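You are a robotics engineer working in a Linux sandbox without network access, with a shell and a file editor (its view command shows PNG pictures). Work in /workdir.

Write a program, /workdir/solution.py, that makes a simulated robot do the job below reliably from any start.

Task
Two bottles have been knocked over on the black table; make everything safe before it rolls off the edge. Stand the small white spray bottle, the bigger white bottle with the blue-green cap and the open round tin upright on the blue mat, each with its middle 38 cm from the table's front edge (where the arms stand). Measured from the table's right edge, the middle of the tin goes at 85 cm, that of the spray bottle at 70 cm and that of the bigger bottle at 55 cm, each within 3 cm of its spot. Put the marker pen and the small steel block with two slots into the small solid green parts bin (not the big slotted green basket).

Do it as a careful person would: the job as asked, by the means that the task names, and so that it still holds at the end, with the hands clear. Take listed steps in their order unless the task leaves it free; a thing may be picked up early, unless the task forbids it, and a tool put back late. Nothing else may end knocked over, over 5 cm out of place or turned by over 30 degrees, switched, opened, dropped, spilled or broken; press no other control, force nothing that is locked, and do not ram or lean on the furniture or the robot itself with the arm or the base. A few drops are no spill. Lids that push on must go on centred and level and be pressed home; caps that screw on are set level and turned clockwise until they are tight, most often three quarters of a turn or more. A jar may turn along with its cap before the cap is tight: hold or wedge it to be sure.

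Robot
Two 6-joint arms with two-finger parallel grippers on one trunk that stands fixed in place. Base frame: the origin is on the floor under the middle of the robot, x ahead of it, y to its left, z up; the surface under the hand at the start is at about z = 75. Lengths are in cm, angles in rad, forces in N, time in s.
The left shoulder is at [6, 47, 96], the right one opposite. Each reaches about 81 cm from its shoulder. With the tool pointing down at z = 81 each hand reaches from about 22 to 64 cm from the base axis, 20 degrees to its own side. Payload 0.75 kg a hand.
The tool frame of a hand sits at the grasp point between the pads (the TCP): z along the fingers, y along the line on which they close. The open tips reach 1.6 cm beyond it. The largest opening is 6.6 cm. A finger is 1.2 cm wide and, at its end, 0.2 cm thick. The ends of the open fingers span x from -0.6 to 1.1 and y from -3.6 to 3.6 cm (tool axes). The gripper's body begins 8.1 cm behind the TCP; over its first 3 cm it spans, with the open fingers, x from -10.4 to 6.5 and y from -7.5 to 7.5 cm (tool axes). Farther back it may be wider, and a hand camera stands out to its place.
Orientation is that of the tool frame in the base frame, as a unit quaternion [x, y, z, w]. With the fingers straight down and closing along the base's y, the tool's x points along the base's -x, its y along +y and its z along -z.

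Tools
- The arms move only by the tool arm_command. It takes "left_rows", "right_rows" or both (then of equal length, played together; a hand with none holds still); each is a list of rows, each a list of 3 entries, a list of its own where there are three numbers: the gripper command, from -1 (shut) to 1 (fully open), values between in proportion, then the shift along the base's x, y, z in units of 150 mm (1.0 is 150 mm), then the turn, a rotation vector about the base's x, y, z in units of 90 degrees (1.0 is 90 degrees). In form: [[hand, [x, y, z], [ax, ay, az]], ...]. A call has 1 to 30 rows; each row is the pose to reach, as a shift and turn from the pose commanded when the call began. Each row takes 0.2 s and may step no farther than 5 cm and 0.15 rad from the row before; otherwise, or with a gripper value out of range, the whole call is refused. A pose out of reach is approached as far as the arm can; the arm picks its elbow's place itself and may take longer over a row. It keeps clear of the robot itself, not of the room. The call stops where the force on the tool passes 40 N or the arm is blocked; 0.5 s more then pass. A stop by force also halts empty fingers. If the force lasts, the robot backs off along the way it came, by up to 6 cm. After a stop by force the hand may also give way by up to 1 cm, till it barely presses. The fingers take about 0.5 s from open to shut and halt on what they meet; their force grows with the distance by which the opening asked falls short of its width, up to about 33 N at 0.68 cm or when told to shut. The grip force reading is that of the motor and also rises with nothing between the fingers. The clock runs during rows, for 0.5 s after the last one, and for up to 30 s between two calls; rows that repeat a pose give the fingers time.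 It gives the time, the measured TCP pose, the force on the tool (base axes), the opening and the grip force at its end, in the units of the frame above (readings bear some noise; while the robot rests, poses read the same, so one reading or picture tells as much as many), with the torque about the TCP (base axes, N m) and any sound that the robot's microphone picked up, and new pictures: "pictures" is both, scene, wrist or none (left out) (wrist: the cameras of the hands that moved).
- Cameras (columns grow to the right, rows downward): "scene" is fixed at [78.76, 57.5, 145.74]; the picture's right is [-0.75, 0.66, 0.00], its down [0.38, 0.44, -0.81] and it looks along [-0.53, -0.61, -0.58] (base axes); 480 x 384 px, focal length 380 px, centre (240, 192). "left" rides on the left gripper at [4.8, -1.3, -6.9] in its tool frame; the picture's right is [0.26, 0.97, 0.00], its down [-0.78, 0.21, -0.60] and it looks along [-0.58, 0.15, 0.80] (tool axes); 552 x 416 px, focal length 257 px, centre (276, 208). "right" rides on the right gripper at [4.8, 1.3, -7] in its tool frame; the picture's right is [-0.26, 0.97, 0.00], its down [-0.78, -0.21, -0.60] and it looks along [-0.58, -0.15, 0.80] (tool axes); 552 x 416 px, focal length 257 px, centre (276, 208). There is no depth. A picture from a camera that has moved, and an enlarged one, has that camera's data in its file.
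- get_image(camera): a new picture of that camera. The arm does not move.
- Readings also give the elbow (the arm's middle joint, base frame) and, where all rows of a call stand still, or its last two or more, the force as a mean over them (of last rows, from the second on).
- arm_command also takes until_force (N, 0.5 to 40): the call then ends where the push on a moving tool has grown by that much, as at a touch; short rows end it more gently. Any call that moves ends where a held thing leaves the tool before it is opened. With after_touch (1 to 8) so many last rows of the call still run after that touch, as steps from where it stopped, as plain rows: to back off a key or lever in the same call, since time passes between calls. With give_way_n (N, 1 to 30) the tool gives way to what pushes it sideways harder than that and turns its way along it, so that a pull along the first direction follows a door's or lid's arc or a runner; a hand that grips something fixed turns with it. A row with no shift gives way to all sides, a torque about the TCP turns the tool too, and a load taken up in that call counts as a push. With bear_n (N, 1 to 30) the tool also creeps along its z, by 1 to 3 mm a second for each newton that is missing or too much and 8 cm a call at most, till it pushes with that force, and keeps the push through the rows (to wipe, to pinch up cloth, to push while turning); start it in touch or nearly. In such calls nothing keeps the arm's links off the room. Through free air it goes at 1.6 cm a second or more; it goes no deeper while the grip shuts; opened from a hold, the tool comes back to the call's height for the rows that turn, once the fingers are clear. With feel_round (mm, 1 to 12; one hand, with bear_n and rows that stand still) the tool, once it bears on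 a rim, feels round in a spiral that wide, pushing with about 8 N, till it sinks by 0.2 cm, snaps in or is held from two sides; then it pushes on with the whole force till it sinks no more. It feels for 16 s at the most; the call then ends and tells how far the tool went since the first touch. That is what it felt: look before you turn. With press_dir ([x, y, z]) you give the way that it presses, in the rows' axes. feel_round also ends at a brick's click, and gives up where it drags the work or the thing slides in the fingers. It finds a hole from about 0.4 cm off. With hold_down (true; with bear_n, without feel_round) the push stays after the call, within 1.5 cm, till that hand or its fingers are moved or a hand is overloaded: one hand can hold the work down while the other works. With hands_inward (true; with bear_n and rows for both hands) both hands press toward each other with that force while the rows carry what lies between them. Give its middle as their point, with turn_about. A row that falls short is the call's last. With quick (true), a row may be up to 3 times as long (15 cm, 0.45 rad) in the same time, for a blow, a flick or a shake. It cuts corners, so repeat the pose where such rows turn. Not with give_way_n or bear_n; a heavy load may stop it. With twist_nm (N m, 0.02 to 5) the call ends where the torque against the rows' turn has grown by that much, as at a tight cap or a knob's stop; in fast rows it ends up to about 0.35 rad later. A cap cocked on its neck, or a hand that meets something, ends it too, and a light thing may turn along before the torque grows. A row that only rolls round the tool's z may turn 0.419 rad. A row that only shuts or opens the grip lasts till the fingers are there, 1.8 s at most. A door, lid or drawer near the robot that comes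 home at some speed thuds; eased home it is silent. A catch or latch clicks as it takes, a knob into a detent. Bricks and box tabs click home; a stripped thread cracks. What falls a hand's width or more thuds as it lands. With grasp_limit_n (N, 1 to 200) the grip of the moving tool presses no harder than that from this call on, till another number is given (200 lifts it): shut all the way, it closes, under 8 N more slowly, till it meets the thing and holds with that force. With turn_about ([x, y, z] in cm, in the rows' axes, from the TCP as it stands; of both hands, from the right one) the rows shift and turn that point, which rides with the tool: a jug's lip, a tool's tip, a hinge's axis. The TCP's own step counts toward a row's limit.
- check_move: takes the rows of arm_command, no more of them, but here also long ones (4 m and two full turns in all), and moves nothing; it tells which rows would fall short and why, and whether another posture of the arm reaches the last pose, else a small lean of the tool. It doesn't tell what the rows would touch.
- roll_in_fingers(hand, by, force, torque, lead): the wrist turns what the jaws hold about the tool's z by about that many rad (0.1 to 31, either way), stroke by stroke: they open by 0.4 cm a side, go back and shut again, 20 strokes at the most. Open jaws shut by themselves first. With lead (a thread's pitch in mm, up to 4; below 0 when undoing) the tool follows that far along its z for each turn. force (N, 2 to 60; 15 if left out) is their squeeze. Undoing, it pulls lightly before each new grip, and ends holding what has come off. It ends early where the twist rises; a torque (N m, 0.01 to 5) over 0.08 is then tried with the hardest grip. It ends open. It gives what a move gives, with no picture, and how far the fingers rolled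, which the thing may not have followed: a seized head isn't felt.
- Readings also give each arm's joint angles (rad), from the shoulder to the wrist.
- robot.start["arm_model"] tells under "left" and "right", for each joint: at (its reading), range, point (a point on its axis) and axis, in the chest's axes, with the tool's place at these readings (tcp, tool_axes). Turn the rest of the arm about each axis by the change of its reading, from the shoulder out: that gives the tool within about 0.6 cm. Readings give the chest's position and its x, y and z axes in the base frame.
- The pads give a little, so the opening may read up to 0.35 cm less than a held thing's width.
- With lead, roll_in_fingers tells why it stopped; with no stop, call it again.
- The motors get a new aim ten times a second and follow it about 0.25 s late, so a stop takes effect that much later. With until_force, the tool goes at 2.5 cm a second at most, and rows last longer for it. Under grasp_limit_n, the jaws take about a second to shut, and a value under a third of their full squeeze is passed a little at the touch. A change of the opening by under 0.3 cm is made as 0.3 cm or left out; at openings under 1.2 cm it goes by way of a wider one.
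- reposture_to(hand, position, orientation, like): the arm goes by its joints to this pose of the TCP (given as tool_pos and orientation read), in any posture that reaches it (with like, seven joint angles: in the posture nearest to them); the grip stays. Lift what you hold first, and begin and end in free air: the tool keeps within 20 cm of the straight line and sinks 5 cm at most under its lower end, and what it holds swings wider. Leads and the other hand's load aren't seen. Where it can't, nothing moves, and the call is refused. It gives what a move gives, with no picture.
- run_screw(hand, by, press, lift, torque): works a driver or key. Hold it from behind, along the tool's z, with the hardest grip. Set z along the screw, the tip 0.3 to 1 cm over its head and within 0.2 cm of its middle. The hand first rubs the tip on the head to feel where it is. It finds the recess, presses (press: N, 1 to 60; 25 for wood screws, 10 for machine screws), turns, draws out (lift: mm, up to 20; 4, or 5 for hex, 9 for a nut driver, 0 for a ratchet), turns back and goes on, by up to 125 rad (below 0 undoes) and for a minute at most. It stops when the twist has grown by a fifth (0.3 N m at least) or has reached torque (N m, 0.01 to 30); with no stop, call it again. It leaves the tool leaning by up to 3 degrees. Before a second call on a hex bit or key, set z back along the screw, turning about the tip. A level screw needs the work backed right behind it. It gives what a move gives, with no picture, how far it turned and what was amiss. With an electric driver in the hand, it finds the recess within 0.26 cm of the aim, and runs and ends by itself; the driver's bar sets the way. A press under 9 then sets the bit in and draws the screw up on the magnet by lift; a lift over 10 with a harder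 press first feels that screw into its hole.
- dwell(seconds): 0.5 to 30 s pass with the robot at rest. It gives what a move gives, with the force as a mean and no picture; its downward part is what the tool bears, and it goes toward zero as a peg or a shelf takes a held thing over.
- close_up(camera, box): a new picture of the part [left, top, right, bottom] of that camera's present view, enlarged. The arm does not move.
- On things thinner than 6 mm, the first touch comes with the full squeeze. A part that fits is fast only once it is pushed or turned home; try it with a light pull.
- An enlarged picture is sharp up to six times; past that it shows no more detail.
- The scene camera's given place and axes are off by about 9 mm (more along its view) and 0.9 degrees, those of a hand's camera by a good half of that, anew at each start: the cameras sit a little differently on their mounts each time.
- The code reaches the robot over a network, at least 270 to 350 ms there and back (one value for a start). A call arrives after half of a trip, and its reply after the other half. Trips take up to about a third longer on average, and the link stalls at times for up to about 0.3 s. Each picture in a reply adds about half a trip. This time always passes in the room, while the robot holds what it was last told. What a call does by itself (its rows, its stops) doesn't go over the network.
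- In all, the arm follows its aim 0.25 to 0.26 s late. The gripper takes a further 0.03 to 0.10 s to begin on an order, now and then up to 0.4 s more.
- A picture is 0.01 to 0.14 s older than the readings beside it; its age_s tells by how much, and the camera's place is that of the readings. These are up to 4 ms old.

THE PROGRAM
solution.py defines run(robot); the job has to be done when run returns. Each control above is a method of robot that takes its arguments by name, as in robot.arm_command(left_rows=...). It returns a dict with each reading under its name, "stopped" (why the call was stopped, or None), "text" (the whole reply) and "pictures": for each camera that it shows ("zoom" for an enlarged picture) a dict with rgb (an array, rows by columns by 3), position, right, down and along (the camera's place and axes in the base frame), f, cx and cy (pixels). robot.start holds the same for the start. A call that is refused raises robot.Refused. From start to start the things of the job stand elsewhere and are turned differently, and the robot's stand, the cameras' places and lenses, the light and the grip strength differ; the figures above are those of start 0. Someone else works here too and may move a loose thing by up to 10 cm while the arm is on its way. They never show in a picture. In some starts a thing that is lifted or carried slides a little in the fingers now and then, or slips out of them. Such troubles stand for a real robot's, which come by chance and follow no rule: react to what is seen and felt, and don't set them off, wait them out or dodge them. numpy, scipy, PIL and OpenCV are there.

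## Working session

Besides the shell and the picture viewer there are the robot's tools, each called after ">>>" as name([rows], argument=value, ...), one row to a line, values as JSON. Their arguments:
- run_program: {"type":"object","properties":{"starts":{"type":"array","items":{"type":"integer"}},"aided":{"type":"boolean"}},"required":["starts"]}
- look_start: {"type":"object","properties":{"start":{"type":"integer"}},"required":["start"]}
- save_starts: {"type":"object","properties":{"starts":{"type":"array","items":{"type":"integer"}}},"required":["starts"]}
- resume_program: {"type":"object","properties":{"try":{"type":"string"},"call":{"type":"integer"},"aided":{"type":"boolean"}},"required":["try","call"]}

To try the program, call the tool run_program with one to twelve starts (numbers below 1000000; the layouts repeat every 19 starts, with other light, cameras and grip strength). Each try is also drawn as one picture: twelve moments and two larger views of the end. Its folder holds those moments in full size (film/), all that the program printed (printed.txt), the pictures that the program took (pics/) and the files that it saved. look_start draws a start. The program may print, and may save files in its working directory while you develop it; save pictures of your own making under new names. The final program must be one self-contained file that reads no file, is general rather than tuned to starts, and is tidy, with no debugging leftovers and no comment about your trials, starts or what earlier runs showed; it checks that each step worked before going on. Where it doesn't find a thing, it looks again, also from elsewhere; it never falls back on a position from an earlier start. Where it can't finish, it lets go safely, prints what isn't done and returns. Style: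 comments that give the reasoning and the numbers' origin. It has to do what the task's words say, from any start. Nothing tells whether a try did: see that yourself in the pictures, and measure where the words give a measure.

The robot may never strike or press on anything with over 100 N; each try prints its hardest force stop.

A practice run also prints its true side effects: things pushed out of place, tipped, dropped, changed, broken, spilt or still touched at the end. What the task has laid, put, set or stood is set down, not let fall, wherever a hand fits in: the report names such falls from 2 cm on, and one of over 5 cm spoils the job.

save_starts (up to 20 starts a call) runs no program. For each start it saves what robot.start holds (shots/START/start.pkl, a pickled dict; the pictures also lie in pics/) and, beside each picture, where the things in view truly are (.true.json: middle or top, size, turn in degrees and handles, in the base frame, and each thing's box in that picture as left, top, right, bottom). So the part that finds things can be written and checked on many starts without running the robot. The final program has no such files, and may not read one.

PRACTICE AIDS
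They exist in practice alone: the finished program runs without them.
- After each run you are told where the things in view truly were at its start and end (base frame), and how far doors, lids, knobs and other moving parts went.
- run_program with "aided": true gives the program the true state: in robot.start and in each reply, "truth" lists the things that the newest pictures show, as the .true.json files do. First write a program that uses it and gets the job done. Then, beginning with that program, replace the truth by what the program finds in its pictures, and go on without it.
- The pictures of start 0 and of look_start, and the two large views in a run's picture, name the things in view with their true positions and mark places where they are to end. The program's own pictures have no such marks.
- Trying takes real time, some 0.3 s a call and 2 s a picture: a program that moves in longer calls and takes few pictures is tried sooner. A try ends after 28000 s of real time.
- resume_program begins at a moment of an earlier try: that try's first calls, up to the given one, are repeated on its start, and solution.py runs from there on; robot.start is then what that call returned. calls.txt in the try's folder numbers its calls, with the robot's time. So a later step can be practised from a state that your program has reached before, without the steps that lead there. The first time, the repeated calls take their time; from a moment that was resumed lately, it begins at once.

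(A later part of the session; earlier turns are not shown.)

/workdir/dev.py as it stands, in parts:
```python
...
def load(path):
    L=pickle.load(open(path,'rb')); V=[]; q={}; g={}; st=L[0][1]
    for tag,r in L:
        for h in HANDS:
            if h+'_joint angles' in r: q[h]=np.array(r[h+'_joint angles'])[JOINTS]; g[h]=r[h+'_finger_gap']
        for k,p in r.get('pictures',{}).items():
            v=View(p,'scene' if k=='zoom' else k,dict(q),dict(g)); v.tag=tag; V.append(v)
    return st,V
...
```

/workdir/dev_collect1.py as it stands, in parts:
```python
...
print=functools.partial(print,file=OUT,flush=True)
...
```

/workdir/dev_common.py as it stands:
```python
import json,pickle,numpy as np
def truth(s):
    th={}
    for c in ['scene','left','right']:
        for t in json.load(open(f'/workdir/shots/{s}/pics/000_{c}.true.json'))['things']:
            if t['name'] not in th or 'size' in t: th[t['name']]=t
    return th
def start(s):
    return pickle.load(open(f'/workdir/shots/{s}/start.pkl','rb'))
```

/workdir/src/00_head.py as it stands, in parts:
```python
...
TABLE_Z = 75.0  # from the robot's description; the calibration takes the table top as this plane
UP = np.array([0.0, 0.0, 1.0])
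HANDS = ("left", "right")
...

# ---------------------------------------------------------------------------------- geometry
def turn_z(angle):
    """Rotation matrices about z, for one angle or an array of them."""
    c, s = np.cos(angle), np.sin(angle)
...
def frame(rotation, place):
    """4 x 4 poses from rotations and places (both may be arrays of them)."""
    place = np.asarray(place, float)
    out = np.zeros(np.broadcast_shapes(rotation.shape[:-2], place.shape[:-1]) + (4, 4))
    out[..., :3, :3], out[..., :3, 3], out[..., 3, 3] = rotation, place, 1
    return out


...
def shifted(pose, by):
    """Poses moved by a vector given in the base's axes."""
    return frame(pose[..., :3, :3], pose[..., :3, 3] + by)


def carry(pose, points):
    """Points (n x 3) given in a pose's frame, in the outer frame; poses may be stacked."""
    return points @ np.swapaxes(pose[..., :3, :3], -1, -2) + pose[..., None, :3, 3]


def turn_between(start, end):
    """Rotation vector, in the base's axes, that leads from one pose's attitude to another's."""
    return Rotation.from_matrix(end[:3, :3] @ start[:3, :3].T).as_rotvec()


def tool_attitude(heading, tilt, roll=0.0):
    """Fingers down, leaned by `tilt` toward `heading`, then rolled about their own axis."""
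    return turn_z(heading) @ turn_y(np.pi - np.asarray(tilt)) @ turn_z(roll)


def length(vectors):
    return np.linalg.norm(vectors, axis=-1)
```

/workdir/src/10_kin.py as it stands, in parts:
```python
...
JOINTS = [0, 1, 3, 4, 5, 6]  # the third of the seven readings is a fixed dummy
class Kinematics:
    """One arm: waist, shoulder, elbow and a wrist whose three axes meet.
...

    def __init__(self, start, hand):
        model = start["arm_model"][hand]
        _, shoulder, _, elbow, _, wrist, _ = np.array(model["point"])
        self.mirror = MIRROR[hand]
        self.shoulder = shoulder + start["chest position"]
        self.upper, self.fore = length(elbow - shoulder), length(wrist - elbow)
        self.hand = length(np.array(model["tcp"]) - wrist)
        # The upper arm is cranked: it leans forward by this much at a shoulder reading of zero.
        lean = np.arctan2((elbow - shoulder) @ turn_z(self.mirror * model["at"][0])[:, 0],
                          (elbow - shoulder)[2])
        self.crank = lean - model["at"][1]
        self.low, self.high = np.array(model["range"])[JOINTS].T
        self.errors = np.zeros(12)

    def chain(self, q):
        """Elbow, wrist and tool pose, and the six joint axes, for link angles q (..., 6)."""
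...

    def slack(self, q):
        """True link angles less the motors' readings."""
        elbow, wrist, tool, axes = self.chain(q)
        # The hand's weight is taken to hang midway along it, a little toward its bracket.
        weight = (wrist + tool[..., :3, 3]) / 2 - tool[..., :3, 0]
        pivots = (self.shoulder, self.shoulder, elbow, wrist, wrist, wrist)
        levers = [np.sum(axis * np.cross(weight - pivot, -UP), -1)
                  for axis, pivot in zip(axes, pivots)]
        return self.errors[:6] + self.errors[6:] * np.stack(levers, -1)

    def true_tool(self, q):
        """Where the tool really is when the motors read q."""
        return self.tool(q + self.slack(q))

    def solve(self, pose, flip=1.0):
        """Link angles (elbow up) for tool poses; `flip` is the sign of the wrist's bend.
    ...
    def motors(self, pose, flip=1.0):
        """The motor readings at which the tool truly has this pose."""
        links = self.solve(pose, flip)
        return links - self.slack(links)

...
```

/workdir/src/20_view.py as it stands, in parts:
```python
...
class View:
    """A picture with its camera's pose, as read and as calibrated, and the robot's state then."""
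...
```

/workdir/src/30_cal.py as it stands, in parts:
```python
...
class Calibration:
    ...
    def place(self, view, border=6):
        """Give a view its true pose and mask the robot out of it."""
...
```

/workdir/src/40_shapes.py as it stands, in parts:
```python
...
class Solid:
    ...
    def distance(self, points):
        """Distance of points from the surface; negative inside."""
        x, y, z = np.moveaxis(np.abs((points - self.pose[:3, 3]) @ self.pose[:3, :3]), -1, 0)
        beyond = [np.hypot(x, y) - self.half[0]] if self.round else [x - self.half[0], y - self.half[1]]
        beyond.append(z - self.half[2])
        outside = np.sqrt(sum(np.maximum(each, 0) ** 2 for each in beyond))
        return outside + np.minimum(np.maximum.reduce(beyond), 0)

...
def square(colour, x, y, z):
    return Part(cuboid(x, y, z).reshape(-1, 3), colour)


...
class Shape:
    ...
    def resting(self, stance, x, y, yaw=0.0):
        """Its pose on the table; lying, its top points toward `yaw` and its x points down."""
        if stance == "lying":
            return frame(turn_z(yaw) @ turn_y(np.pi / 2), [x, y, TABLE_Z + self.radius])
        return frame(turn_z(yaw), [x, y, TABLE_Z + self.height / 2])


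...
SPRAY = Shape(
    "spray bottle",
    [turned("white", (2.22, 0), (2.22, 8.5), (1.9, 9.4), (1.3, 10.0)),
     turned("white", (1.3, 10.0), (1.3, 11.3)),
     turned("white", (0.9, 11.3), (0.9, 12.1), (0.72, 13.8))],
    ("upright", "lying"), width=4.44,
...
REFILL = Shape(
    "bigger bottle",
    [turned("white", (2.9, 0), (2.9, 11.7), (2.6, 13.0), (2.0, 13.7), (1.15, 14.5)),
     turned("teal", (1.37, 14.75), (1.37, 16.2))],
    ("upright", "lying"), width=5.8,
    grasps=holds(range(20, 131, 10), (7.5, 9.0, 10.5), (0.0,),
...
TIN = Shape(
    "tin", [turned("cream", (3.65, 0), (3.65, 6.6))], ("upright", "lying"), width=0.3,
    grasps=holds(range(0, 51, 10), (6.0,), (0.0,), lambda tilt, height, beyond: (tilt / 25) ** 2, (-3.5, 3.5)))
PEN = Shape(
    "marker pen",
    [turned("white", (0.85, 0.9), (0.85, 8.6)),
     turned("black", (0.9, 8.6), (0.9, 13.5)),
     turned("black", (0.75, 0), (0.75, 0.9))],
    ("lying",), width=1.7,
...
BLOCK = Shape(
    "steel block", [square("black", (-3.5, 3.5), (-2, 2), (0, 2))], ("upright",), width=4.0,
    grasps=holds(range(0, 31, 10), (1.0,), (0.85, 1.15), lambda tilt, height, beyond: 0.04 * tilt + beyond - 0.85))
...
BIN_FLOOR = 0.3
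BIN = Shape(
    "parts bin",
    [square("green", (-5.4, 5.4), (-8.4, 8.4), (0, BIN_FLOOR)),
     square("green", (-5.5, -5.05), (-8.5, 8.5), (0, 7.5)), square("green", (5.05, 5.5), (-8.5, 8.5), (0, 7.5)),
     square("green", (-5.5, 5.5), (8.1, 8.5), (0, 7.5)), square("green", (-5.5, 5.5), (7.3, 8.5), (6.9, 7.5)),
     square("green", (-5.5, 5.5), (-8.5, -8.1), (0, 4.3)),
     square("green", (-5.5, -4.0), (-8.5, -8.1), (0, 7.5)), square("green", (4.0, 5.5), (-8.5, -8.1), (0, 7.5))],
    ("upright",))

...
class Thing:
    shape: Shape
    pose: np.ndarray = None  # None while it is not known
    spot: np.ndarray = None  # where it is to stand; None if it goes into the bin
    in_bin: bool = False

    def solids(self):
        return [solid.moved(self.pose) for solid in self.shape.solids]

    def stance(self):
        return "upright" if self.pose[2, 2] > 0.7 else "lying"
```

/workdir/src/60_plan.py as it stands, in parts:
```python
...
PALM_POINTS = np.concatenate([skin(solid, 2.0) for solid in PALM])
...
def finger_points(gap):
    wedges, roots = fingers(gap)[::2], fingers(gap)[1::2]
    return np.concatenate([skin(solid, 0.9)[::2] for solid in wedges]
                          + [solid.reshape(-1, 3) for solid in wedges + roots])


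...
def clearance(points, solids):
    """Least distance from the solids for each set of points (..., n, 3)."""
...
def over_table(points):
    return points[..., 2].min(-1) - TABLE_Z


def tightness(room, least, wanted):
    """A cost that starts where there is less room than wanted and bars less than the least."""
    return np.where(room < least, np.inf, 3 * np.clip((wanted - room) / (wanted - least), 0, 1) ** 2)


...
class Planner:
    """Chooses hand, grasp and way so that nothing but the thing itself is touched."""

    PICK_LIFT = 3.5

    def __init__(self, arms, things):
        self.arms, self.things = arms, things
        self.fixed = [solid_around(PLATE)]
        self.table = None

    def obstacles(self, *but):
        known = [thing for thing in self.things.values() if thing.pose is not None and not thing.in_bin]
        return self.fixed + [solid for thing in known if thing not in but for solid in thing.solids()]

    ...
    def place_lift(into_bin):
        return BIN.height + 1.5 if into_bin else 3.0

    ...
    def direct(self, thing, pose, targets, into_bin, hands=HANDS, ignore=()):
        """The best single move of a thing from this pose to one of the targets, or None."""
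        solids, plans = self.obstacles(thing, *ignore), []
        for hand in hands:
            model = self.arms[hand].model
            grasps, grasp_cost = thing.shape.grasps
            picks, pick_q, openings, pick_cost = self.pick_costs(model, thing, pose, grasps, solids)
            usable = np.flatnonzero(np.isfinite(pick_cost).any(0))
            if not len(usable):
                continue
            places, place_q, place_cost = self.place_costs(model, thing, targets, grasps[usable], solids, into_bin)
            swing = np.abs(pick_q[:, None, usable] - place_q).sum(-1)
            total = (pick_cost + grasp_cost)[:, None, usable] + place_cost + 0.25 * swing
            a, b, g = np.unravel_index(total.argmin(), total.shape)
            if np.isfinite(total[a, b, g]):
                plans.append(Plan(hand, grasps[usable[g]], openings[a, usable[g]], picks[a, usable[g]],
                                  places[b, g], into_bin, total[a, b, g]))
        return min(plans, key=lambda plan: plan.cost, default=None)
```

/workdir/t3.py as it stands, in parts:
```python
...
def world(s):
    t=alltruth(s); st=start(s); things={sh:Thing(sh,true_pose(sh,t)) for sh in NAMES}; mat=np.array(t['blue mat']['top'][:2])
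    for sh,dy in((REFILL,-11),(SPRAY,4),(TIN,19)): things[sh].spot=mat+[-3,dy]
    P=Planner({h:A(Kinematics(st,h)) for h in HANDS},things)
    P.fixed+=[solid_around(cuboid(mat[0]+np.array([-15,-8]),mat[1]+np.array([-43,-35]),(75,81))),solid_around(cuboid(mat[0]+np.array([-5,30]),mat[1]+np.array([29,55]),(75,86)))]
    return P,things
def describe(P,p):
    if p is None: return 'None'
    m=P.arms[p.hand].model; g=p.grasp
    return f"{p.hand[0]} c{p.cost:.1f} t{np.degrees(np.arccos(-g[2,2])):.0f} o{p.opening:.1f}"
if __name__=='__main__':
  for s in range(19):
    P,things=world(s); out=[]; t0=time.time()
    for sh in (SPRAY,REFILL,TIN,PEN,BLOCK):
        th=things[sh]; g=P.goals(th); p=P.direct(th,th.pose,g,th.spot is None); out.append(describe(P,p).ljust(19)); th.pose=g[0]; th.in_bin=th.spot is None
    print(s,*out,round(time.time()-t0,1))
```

```bash
cd /workdir && cat >> src/60_plan.py <<'E'
    def free_spots(self, thing, keep_off=()):
        """Places to put a thing down for a while, the roomiest within both hands' reach first."""
        front, right, left = self.table
        spots = np.array([(x, y, TABLE_Z + 3) for x in np.arange(max(front + 8, 26), 50, 3)
                          for y in np.arange(right + 12, left - 12, 3)])
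        room = np.min([solid.distance(spots) for solid in self.obstacles(thing)], 0)
        for other in [each.spot for each in self.things.values() if each.spot is not None] + list(keep_off):
            room = np.minimum(room, length(spots[:, :2] - other) - 5)
        reach = np.max([length(spots[:, :2] - arm.model.shoulder[:2]) for arm in self.arms.values()], 0)
        cost = tightness(room, 5.0, 11.0) + 0.2 * np.maximum(reach - 52, 0) + 0.01 * length(spots - thing.pose[:3, 3])
        chosen = []
        for index in np.argsort(cost)[:np.isfinite(cost).sum()]:
            if all(length(spots[index, :2] - other) > 5 for other in chosen):
                chosen.append(spots[index, :2])
        return chosen[:6]

    def staged(self, thing, keep_off=(), ignore=()):
        """A move to a free place from which one more move reaches the goal, or None."""
        shape, goals, best = thing.shape, self.goals(thing), None
        stopovers = [shape.resting(stance, *spot, yaw) for spot in self.free_spots(thing, keep_off)
                     for stance in shape.stances
                     for yaw in np.arange(1 if shape.round and stance == "upright" else 4) * np.pi / 2 + 0.3]
        for stopover in stopovers:
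            first = self.direct(thing, thing.pose, [stopover], False, ignore=ignore)
            second = first and self.direct(thing, stopover, goals, thing.spot is None, ignore=ignore)
            if second and (best is None or first.cost + second.cost < best.cost):
                best = first
                best.cost += second.cost
            if best and best.cost < self.EASY:
                break
        return best

    def to_goal(self, thing, ignore=()):
        """The next move of a thing toward its goal, or None."""
        plan = self.direct(thing, thing.pose, self.goals(thing), thing.spot is None, ignore=ignore)
        if plan is None or plan.cost > self.EASY:
            detour = self.staged(thing, ignore=ignore)
            if detour and (plan is None or detour.cost + 1.5 < plan.cost):
                return detour
        return plan

    def next_move(self, thing):
        """The thing to move and how: the thing itself, or one that is in its way; or None."""
        plan = self.to_goal(thing)
        if plan is None or plan.cost > self.HARD:
            ends = [thing.pose[:2, 3], self.goals(thing)[0][:2, 3]]
            for other in self.things.values():
                if (other is thing or other.pose is None or other.shape is BIN or other.placed
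                        or length(other.pose[:2, 3] - ends).min() > 16):
                    continue
                eased = self.to_goal(thing, ignore=[other])
                if eased and (plan is None or eased.cost + 3 < plan.cost):
                    # The pen and the block keep their turn, so they are only put aside.
                    away = self.staged(other, keep_off=ends) if other.spot is None else self.to_goal(other)
                    if away:
                        return other, away
        return plan and (thing, plan)

    def route(self, model, start, end, gap, held=None, load=None):
        """The lowest way between two postures that clears everything; `load` is in the tool's frame."""
        solids = self.obstacles(held)
        body = np.concatenate([finger_points(gap), PALM_POINTS] + ([] if load is None else [load]))
        tried = []
        for rise in (0, 3, 6, 10, 15, 21, 28):
            # Leaning the shoulder back lifts the hand in any posture.
            raised = [q - [0, rise / model.reach(q), 0, 0, 0, 0] for q in (start, end)]
            corners = [start, *raised, end]
            path = np.concatenate([np.linspace(a, b, int(np.abs(b - a) @ model.LEVERS / 2) + 2)
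                                   for a, b in zip(corners, corners[1:])])
            elbow, wrist, tool, _ = model.chain(path + model.slack(path))
            points = carry(tool, body)
            room = np.minimum.reduce([clearance(points, solids), over_table(points),
                                      clearance(np.linspace(elbow, wrist, 8, axis=1), solids) - LINK_RADIUS])
            # The arm lags and cuts corners, so it keeps 2.5 cm away, except where it starts and ends.
            gone = np.append(0, np.cumsum(np.abs(np.diff(path, axis=0)) @ model.LEVERS))
            needed = np.minimum.reduce([room[0] + 0.1 * gone, room[-1] + 0.1 * (gone[-1] - gone),
                                        np.full(len(path), 2.7)]) - 0.2
            if (room >= needed).all():
                return path
            tried.append(((room - needed).min(), room.min(), path))
        _, room, path = max(tried, key=lambda each: each[0])
        if room < 0.5:
            raise Mishap("no free way for the arm")
        return path


E
python - <<'E'
import re
p='/workdir/src/60_plan.py'; s=open(p).read()
s=s.replace("    PICK_LIFT = 3.5\n","    PICK_LIFT = 3.5\n    EASY, HARD = 5.0, 8.0  # costs up to which a move is taken at once, and from which room is made first\n")
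s=s.replace("""        self.table = None

    def obstacles(self, *but):
        known = [thing for thing in self.things.values() if thing.pose is not None and not thing.in_bin]
""","""        self.table = None  # its front, right and left edge

    def obstacles(self, *but):
        \"\"\"All that is in the way; what lies in the bin is not, as the next thing is laid on it.\"\"\"
        known = [thing for thing in self.things.values()
                 if thing.pose is not None and not (thing.placed and thing.spot is None)]
""")
s=s.replace("plan.cost, default=None)\n\n\n","plan.cost, default=None)\n\n")
open(p,'w').write(s)
p='/workdir/src/40_shapes.py'; s=open(p).read()
s=s.replace("    in_bin: bool = False\n","    placed: bool = False\n")
open(p,'w').write(s)
p='/workdir/src/10_kin.py'; s=open(p).read()
s=s.replace('''    def __init__(self, start, hand):''','''    LEVERS = np.array([55.0, 55.0, 45.0, 20.0, 22.0, 11.0])  # about how far the hand goes for each rad

    def __init__(self, start, hand):''')
s=s.replace('''    def slack(self, q):''','''    def reach(self, q):
        """How far out from the shoulder the middle of the hand is."""
        _, wrist, tool, _ = self.chain(q)
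        return length(((wrist + tool[..., :3, 3]) / 2 - self.shoulder)[..., :2])

    def slack(self, q):''')
open(p,'w').write(s)
p='/workdir/src/00_head.py'; s=open(p).read()
s=s.replace('''

# ---------------------------------------------------------------------------------- geometry''','''

class Mishap(Exception):
    """A step did not come out as planned."""


# ---------------------------------------------------------------------------------- geometry''')
open(p,'w').write(s)
p='/workdir/t3.py'; s=open(p).read()
s=s[:s.index("if __name__")].replace("    return P,things","    P.table=(mat[0]-41,mat[1]-66,mat[1]+66)\n    return P,things")+'''
if __name__=='__main__':
  for s in range(19):
    P,things=world(s); out=[]; t0=time.time()
    for sh in (SPRAY,REFILL,TIN,PEN,BLOCK):
        th=things[sh]
        for k in range(4):
            if th.placed: break
            r=P.next_move(th)
            if not r: out.append('NONE'); break
            o,p=r; m=P.arms[p.hand].model
            a,b=m.motors(shifted(p.pick,3.5*UP)),m.motors(shifted(p.place,P.place_lift(p.into_bin)*UP))
            path=P.route(m,a,b,o.shape.width,o,carry(np.linalg.inv(p.grasp),o.shape.points))
            low=over_table(carry(m.tool(path)@np.linalg.inv(p.grasp),o.shape.points)).max()
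            o.pose=p.place@np.linalg.inv(p.grasp); o.placed=p.into_bin or o.spot is not None and length(o.pose[:2,3]-o.spot)<1
            out.append(o.shape.name[:3]+' '+describe(P,p)[:-5]+f' h{low:.0f}'+('' if o.placed else str(o.pose[:2,3].round())+o.stance()[0])+' |')
    print(s,*out,round(time.time()-t0,1))
'''
open(p,'w').write(s)
E
cat > src/50_arm.py <<'E'
# ------------------------------------------------------------------------------ moving the arms
class Rig:
    """The robot and its newest readings."""

    def __init__(self, robot):
        self.robot, self.joints, self.gaps = robot, {}, {}
        self._note(robot.start)

    def _note(self, reply):
        for hand in HANDS:
            if f"{hand}_joint angles" in reply:
                self.joints[hand] = np.array(reply[f"{hand}_joint angles"])[JOINTS]
                self.gaps[hand] = reply[f"{hand}_finger_gap"]

    def call(self, control, **arguments):
        try:
            reply = getattr(self.robot, control)(**arguments)
        except self.robot.Refused as refusal:
            raise Mishap(f"{control} was refused: {refusal}") from refusal
        self._note(reply)
        return reply

    def views(self, reply):
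        return [View(picture, "scene" if name == "zoom" else name, dict(self.joints), dict(self.gaps))
                for name, picture in reply["pictures"].items()]


class Arm:
    """Moves one arm along joint paths, commanding ahead of them by what sag and friction take."""

    ROW_TIME = 0.2

    def __init__(self, rig, hand, model):
        self.rig, self.hand, self.model = rig, hand, model
        self.goal = self.q  # where the joints are meant to be
        self.aim = None  # what they were last told; None if the robot has changed that by itself
        self.way = np.ones(6)  # each joint's last direction
        self.learnt = {1: np.zeros(6), -1: np.zeros(6)}  # additions to the lead, by direction
        self.opening = OPEN

    @property
    def q(self):
        return self.rig.joints[self.hand]

    @property
    def gap(self):
        return self.rig.gaps[self.hand]

    @property
    def pose(self):
        return self.model.true_tool(self.q)

    def miss(self):
        """How far the TCP is from where it is meant to be."""
        return self.pose[:3, 3] - self.model.true_tool(self.goal)[:3, 3]

    def _lead(self, q):
        """Command less resting angle, as measured on this arm; the shoulder's grows with its load."""
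        reach = self.model.reach(q)
        up = np.array([4, 6 - 0.22 * reach, 2, 3, 6, 6]) / 1000 + self.learnt[1]
        down = np.array([-4, -0.85 * reach, -16, -3, -6, -5]) / 1000 + self.learnt[-1]
        return np.where(self.way > 0, up, down)

    def _anchor(self):
        """Rows count from the last command, so make that known by commanding the present pose."""
        self.goal = self.q
        aim = self.goal + self._lead(self.goal)
        pose = self.model.tool(aim)
        self.rig.call("reposture_to", hand=self.hand, position=pose[:3, 3].tolist(),
                      orientation=Rotation.from_matrix(pose[:3, :3]).as_quat().tolist(),
                      like=np.insert(aim, 2, 0).tolist())
        self.aim = aim

    def _play(self, aims, **options):
        """Send joint aims as rows; a stop ends in a Mishap."""
        for first in range(0, len(aims), 30):
            origin, batch = self.model.tool(self.aim), aims[first:first + 30]
            rows = [[2 * self.opening / OPEN - 1, ((pose[:3, 3] - origin[:3, 3]) / 15).tolist(),
                     (turn_between(origin, pose) / (np.pi / 2)).tolist()] for pose in self.model.tool(np.array(batch))]
            reply = self.rig.call("arm_command", **{f"{self.hand}_rows": rows}, **options)
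            self.aim = batch[-1]
            if reply["stopped"]:
                self.aim = None
                raise Mishap(f"the {self.hand} arm stopped: {reply['stopped']}")

    def follow(self, path, speed):
        """Drive along a joint path, with no part of the hand much faster than `speed`."""
        if self.aim is None:
            self._anchor()
        path = np.vstack([self.goal, path])
        tools = self.model.tool(path)
        turns = Rotation.from_matrix(tools[1:, :3, :3] @ np.swapaxes(tools[:-1, :3, :3], 1, 2)).magnitude()
        # Rows needed for each piece, by its length, its turn and its fastest joint.
        needs = np.maximum.reduce([length(np.diff(tools[:, :3, 3], axis=0)) / (speed * self.ROW_TIME),
                                   turns / min(0.12, 0.012 * speed), np.abs(np.diff(path, axis=0)).max(1) / 0.12])
        marks = np.append(0, np.cumsum(needs + 1e-9))
        stops = np.linspace(0, marks[-1], int(np.ceil(marks[-1])) + 1)[1:]
        aims, turned_at = [], self.goal
        for q in np.column_stack([np.interp(stops, marks, joint) for joint in path.T]):
            # A joint counts as reversed only once it has to go back by a noticeable angle.
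            reverses = (q - turned_at) * self.way < -0.002
            self.way = np.where(reverses, -self.way, self.way)
            turned_at = np.where((q - turned_at) * self.way > 0, q, turned_at)
            aims.append(q + self._lead(q))
        self.goal = path[-1]
        self._play(self._in_rows(aims))

    def _in_rows(self, aims):
        """Halve the steps that a change of lead has made longer than a row may be."""
        rows = [self.aim]
        for aim in aims:
            before, after = self.model.tool(rows[-1]), self.model.tool(aim)
            if length(after[:3, 3] - before[:3, 3]) > 4.8 or length(turn_between(before, after)) > 0.145:
                rows.append((rows[-1] + aim) / 2)
            rows.append(aim)
        return rows[1:]

    def straight(self, pose, speed=6.0):
        """Move the tool to a pose along a straight line."""
        start = self.model.true_tool(self.q if self.aim is None else self.goal)
        shares = np.linspace(0, 1, int(length(pose[:3, 3] - start[:3, 3])) + 2)[1:, None]
        turns = Rotation.from_rotvec(shares * turn_between(start, pose)).as_matrix()
        path = self.model.motors(frame(turns @ start[:3, :3], start[:3, 3] + shares * (pose - start)[:3, 3]))
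        if self.model.room(path).min() < -0.15 or np.abs(np.diff(np.vstack([self.q, path]), axis=0)).max() > 0.6:
            raise Mishap(f"a straight move is out of the {self.hand} arm's range")
        self.follow(path, speed)

    def settle(self, tolerance=0.15, limit=1.5):
        """Take out what is left of the error; one beyond `limit` means that something is in the way."""
        for _ in range(3):
            if length(self.miss()) > limit:
                raise Mishap(f"the {self.hand} hand is {length(self.miss()):.1f} cm off its way")
            if length(self.miss()) < tolerance:
                return
            error = self.goal - self.q
            for way in (1, -1):
                self.learnt[way] = np.clip(self.learnt[way] + 0.8 * error * (self.way == way), -0.02, 0.02)
            self.way = np.where(error * self.way * self.model.LEVERS < -0.1, -self.way, self.way)
            self._play(self._in_rows([self.goal + self._lead(self.goal)]))

    def grip(self, opening, force=200):
        """Set the fingers and give them time to get there."""
        if self.aim is None:
            self._anchor()
        self.opening = opening
        self._play([self.aim] * 2, grasp_limit_n=force)


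E
python t3.py
```

```text
0 spr l c2.4 t130 h3[38.  0.]l | spr l c2.0 t70 h14 | big r c0.5 t60 h3 | tin l c0.6 t0 h4 | mar r c3.6 t90 h12 | ste r c1.9 t10 h14 | 4.2
1 spr l c0.4 t60 h4 | big l c0.4 t60 h4 | tin l c0.5 t0 h4 | mar l c4.6 t90 h6[26. -2.]l | mar r c3.5 t90 h13 | ste r c2.4 t0 h14 | 3.4
2 spr l c0.4 t60 h7 | big l c0.3 t40 h3 | tin l c0.5 t0 h4 | mar l c4.1 t90 h3[26.  2.]l | mar r c3.7 t90 h13 | ste r c1.7 t0 h13 | 3.9
3 spr l c0.9 t70 h13 | big l c0.3 t40 h7 | tin l c0.5 t0 h4 | mar r c3.9 t90 h15 | ste r c1.6 t0 h12 | 1.9
4 spr l c0.4 t60 h4 | big r c0.5 t70 h6 | tin l c0.6 t0 h4 | mar l c4.7 t90 h6[26. -1.]l | mar r c3.8 t90 h12 | ste r c1.8 t0 h12 | 3.5
5 spr l c0.4 t70 h4 | big r c0.5 t70 h6 | tin l c0.6 t0 h5 | mar r c4.4 t90 h29 | ste r c1.8 t0 h26 | 2.3
6 spr l c0.4 t50 h3 | big r c1.5 t80 h14 | tin l c0.5 t0 h4 | mar r c4.3 t90 h11 | ste r c1.8 t0 h13 | 2.2
7 spr l c0.5 t60 h6 | big r c0.6 t70 h4 | tin l c0.5 t0 h4 | mar r c5.7 t100 h13 | ste r c1.7 t0 h12 | 2.7
8 spr l c0.4 t60 h4 | big l c0.4 t60 h4 | tin l c0.6 t0 h5 | mar l c4.2 t90 h3[26.  4.]l | mar r c3.7 t90 h13 | ste r c1.7 t0 h12 | 3.3
9 spr l c4.6 t80 h14 | big r c0.5 t70 h4 | tin l c0.6 t0 h4 | mar l c4.3 t90 h3[26.  2.]l | mar r c3.3 t90 h12 | ste r c1.4 t0 h12 | 2.6
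10 spr l c2.5 t80 h10 | big r c0.6 t70 h4 | tin l c0.7 t0 h4 | mar r c6.4 t80 h12 | ste r c2.1 t0 h13 | 11.3
11 spr l c0.4 t60 h4 | big r c0.5 t70 h4 | tin l c0.6 t0 h5 | mar l c4.4 t90 h3[29.  2.]l | mar r c3.5 t90 h13 | ste r c1.6 t0 h12 | 3.5
12 spr l c0.6 t60 h7 | big r c0.6 t70 h6 | tin l c0.7 t10 h4 | mar l c4.5 t90 h3[31.  0.]l | mar r c3.6 t90 h12 | NONE 3.6
13 spr l c0.4 t60 h4 | big l c0.4 t60 h4 | tin l c0.5 t0 h4 | mar l c4.4 t90 h6[31.  0.]l | mar r c3.4 t90 h12 | ste l c1.7 t0 h4[31. -0.]u | ste r c1.4 t0 h12 | 3.6
14 spr l c0.4 t60 h4 | big r c0.6 t70 h4 | tin l c0.7 t0 h4 | mar l c4.7 t90 h3[31. -1.]l | mar r c3.7 t90 h13 | ste r c1.4 t0 h12 | 3.0
15 spr l c0.6 t50 h6 | big r c0.6 t70 h4 | tin l c0.7 t10 h4 | mar r c3.4 t90 h12 | ste r c1.4 t0 h15 | 2.2
16 spr l c0.9 t50 h13 | big l c0.3 t40 h7 | tin l c0.5 t0 h4 | mar r c3.5 t90 h13 | ste r c3.0 t10 h12 | 2.0
17 spr l c0.4 t60 h4 | big r c0.5 t70 h6 | tin l c0.7 t0 h5 | mar l c4.6 t90 h3[26.  5.]l | mar r c3.5 t90 h13 | ste r c1.7 t0 h12 | 3.4
18 tin l c0.4 t0 h10 | spr l c1.1 t70 h10 | big r c0.5 t50 h3 | mar r c4.2 t90 h12 | ste r c1.3 t0 h12 | 17.0
```

```bash
cd /workdir && python - <<'E'
p='/workdir/src/60_plan.py'; s=open(p).read()
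a=s.index("    def next_move("); 
s=s[:a]+'''    def next_move(self, thing):
        """The thing to move now and how: this one, or another that has to go first; or None."""
        ends = [thing.pose[:2, 3], self.goals(thing)[0][:2, 3]]
        others = [other for other in self.things.values() if other is not thing and other.shape is not BIN
                  and other.pose is not None and length(other.pose[:2, 3] - ends).min() < 18]
        plan = self.to_goal(thing)
        for other in sorted(others, key=lambda other: other.placed):
            if self._blocks(other, thing, plan) or self._would_trap(thing, other):
                # The pen and the block keep their turn, so they are only put aside.
                aside = other.spot is None or other.placed
                away = self.staged(other, keep_off=ends) if aside else self.to_goal(other)
                if away:
                    return other, away
        return plan and (thing, plan)

    def _blocks(self, other, thing, plan):
        """Whether a thing would be much easier to move with the other one out of the way."""
        if plan and (plan.cost < self.HARD or other.placed) or other.placed and other.spot is None:
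            return False
        eased = self.to_goal(thing, ignore=[other])
        return bool(eased) and (plan is None or eased.cost + 3 < plan.cost)

    def _would_trap(self, thing, other):
        """Whether the thing, once on its spot, would stand in the way of fetching the other one."""
        if thing.spot is None or other.placed or other.spot is not None or length(other.pose[:2, 3] - thing.spot) > 18:
            return False
        now, thing.pose = thing.pose, self.goals(thing)[0]
        trapped = self._blocks(thing, other, self.to_goal(other))
        thing.pose = now
        return trapped

    def route(self, model, start, end, gap, held=None, load=None):
        """The lowest way between two postures that clears everything; `load` is in the tool's frame."""
        solids = self.obstacles(held)
        body = np.concatenate([finger_points(gap), PALM_POINTS] + ([] if load is None else [load]))
        heights = over_table(carry(model.true_tool(np.array([start, end])), body))
        tried = []
        for level, roll_span in itertools.product((0, 6, 9, 11.5, 15, 20, 25, 32), ((0, 1), (0.5, 1), (0, 0.5))):
            # Leaning the shoulder back lifts the hand in any posture.
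            first, last = [q - [0, max(level - height, 0) / model.reach(q), 0, 0, 0, 0]
                           for q, height in zip((start, end), heights)]
            legs = [np.linspace(a, b, int(np.abs(b - a) @ model.LEVERS / 2) + 2)
                    for a, b in ((start, first), (first, last), (last, end))]
            # The bracket sticks out far, so it may help to roll the hand early or late.
            legs[1][:, 5] = np.interp(np.linspace(0, 1, len(legs[1])), roll_span, (start[5], end[5]))
            path = np.concatenate(legs)
            elbow, wrist, tool, _ = model.chain(path + model.slack(path))
            points = carry(tool, body)
            room = np.minimum.reduce([clearance(points, solids), over_table(points),
                                      clearance(np.linspace(elbow, wrist, 8, axis=1), solids) - LINK_RADIUS])
            # The arm lags and cuts corners, so it keeps 2.5 cm away, except where it starts and ends.
            gone = np.append(0, np.cumsum(np.abs(np.diff(path, axis=0)) @ model.LEVERS))
            needed = np.minimum.reduce([room[0] + 0.05 * gone, room[-1] + 0.05 * (gone[-1] - gone),
                                        np.full(len(path), 2.7)]) - 0.2
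            if (room >= needed).all():
                return path
            tried.append(((room - needed).min(), room.min() - min(room[0], room[-1], 0.8), path))
        _, spare, path = max(tried, key=lambda each: each[0])
        if spare < -0.3:
            raise Mishap("there is no free way for the arm")
        return path


'''
s=s.replace("return BIN.height + 1.5 if into_bin else 3.0","return BIN.height + 2.0 if into_bin else 3.0")
s=s.replace("EASY, HARD = 5.0, 8.0","EASY, HARD = 4.0, 7.0")
open(p,'w').write(s)
p='/workdir/src/40_shapes.py'; s=open(p).read()
s=s.replace('''    [square("green", (-5.4, 5.4), (-8.4, 8.4), (0, BIN_FLOOR)),
     square(''','''    [square(''').replace('''(0, 7.5))],
    ("upright",))''','''(0, 7.5))],
    ("upright",), marks=[square("green", (-5.4, 5.4), (-8.4, 8.4), (0, BIN_FLOOR))])''')
open(p,'w').write(s)
E
python t3.py
cat > t4.py <<'E'
from dev import *
K=Kinematics(start(0),'right')
S=[(26,-62,108,0,-12,0),(22,-24,110,10,-6,0),(24,-6,110,20,0,0),(42,-8,108,45,20,135),(50,-8,102,75,45,110),(44,-46,108,0,10,160),(50,-25,102,-10,45,-110),(40,-30,112,25,10,-70),(26,-62,108,0,-12,0)]
Q=[K.solve(frame(tool_attitude(*np.radians(p[3:])),p[:3])) for p in S]
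for a,b in zip(Q,Q[1:]):
    T=K.tool(np.linspace(a,b,20)); print(b,K.room(b).round(2),carry(T,np.concatenate([finger_points(6.6),PALM_POINTS]))[...,2].min().round(1),T[-1][:3,:3]@[-.58,-.15,.8])
E
python t4.py
```

```text
0 spr l c2.4 t130 h3[38.  0.]l | spr l c2.0 t70 h12 | big r c0.5 t60 h3 | tin l c0.6 t0 h4 | mar r c1.1 t90 h10 | ste r c1.2 t10 h11 | 5.0
1 spr l c0.4 t60 h4 | big l c0.4 t60 h4 | tin l c0.5 t0 h4 | mar l c2.1 t90 h6[26. -2.]l | mar r c1.0 t90 h10 | ste r c1.7 t0 h11 | 5.3
2 spr l c0.4 t60 h6 | big l c0.3 t40 h3 | tin l c0.5 t0 h4 | mar l c1.6 t90 h3[26.  2.]l | mar r c1.2 t90 h10 | ste r c0.9 t0 h11 | 3.9
3 spr l c0.9 t70 h9 | big l c0.3 t40 h6 | tin l c0.5 t0 h4 | mar r c1.5 t90 h11 | ste r c0.8 t0 h10 | 1.8
4 spr l c0.4 t60 h4 | big r c0.5 t70 h6 | tin l c0.6 t0 h4 | mar l c2.2 t90 h6[26. -1.]l | mar r c1.3 t90 h10 | ste r c0.9 t0 h11 | 4.1
5 spr l c0.4 t70 h4 | big r c0.5 t70 h6 | tin l c0.6 t0 h5 | mar r c1.9 t90 h26 | ste r c1.0 t0 h10 | 2.9
6 spr l c0.4 t50 h3 | big r c1.5 t80 h10 | tin l c0.5 t0 h4 | mar r c1.8 t90 h11 | ste r c1.1 t0 h10 | 2.0
7 spr l c0.5 t60 h6 | big r c0.6 t70 h4 | tin l c0.5 t0 h4 | mar r c3.6 t90 h10 | ste r c0.9 t0 h10 | 1.9
8 spr l c0.4 t60 h4 | big l c0.4 t60 h4 | tin l c0.6 t0 h5 | mar l c1.7 t90 h3[26.  4.]l | mar r c1.2 t90 h10 | ste r c0.9 t0 h11 | 3.1
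9 spr l c1.6 t100 h6[26.  2.]l | spr l c0.8 t50 h15 | big r c0.5 t70 h4 | tin l c0.6 t0 h4 | mar l c1.8 t90 h3[26.  2.]l | mar r c0.8 t90 h10 | ste r c0.6 t0 h12 | 5.7
10 spr l c2.5 t80 h10 | big r c0.6 t70 h4 | tin l c0.7 t0 h4 | mar r c4.4 t80 h10 | ste r c1.3 t0 h11 | 1.7
11 spr l c0.4 t60 h4 | big r c0.5 t70 h4 | tin l c0.6 t0 h5 | mar l c1.9 t90 h3[29.  2.]l | mar r c0.9 t90 h10 | ste r c0.8 t0 h12 | 3.1
12 spr l c0.6 t60 h6 | ste r c2.2 t20 h6[31. -3.]u | big r c0.6 t70 h4 | tin l c0.7 t10 h4 | mar l c3.8 t90 h3[43.  0.]l | mar r c2.3 t90 h10 | ste r c0.6 t0 h10 | 5.1
13 spr l c0.4 t60 h4 | big l c0.4 t60 h4 | tin l c0.5 t0 h4 | mar l c1.9 t90 h6[31.  0.]l | mar r c0.9 t90 h12 | ste l c0.9 t0 h4[31. -0.]u | ste r c0.6 t0 h12 | 3.4
14 spr l c0.4 t60 h4 | big r c0.6 t70 h4 | tin l c0.7 t0 h4 | mar l c2.2 t90 h3[31. -1.]l | mar r c1.2 t90 h13 | ste r c0.6 t0 h10 | 2.8
15 spr l c0.6 t50 h6 | big r c0.6 t70 h4 | tin l c0.7 t10 h4 | mar r c0.9 t90 h10 | ste r c0.6 t0 h11 | 2.0
16 spr l c0.9 t50 h12 | big l c0.3 t40 h6 | tin l c0.5 t0 h4 | mar r c1.0 t90 h11 | ste r c2.1 t10 h12 | 2.1
17 spr l c0.4 t60 h4 | big r c0.5 t70 h6 | tin l c0.7 t0 h5 | mar l c2.0 t90 h3[26.  5.]l | mar r c1.0 t90 h10 | ste r c0.9 t0 h12 | 3.1
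18 tin l c0.4 t0 h6 | spr l c1.1 t70 h9 | big r c0.5 t50 h3 | mar r c1.7 t90 h11 | ste r c0.5 t0 h12 | 14.1
[ 0.91 -0.21  1.67  0.07  1.76  0.75] 0.44 106.4 [ 0.51 -0.06 -0.86]
[ 1.16  0.35  0.96 -0.    1.83  0.81] 0.37 108.4 [ 0.6   0.06 -0.8 ]
[ 0.83  0.38  1.02 -0.02  1.39  2.4 ] 0.62 105.6 [ 0.07 -0.36 -0.93]
[0.56 0.43 1.29 0.66 0.9  0.89] 0.7 98.4 [ 0.56  0.19 -0.81]
[ 0.03 -0.05  1.57 -0.01  1.44  2.82] 0.23 98.4 [-0.45 -0.06 -0.89]
[ 0.68  0.14  1.73 -0.78  0.86 -0.67] 0.66 98.4 [ 0.62  0.5  -0.61]
[ 0.47 -0.03  1.42 -0.01  1.58 -1.19] 0.62 98.4 [ 0.22  0.65 -0.73]
[-0.56 -0.25  1.78 -0.11  1.78 -0.57] 0.42 106.4 [ 0.4  -0.15 -0.9 ]
```

```bash
cd /workdir && ls src && wc -l src/*.py
```

```text
00_head.py
10_kin.py
15_body.py
20_view.py
30_cal.py
40_shapes.py
50_arm.py
60_plan.py
   81 src/00_head.py
   92 src/10_kin.py
   50 src/15_body.py
   70 src/20_view.py
  167 src/30_cal.py
  148 src/40_shapes.py
  148 src/50_arm.py
  264 src/60_plan.py
 1020 total
```

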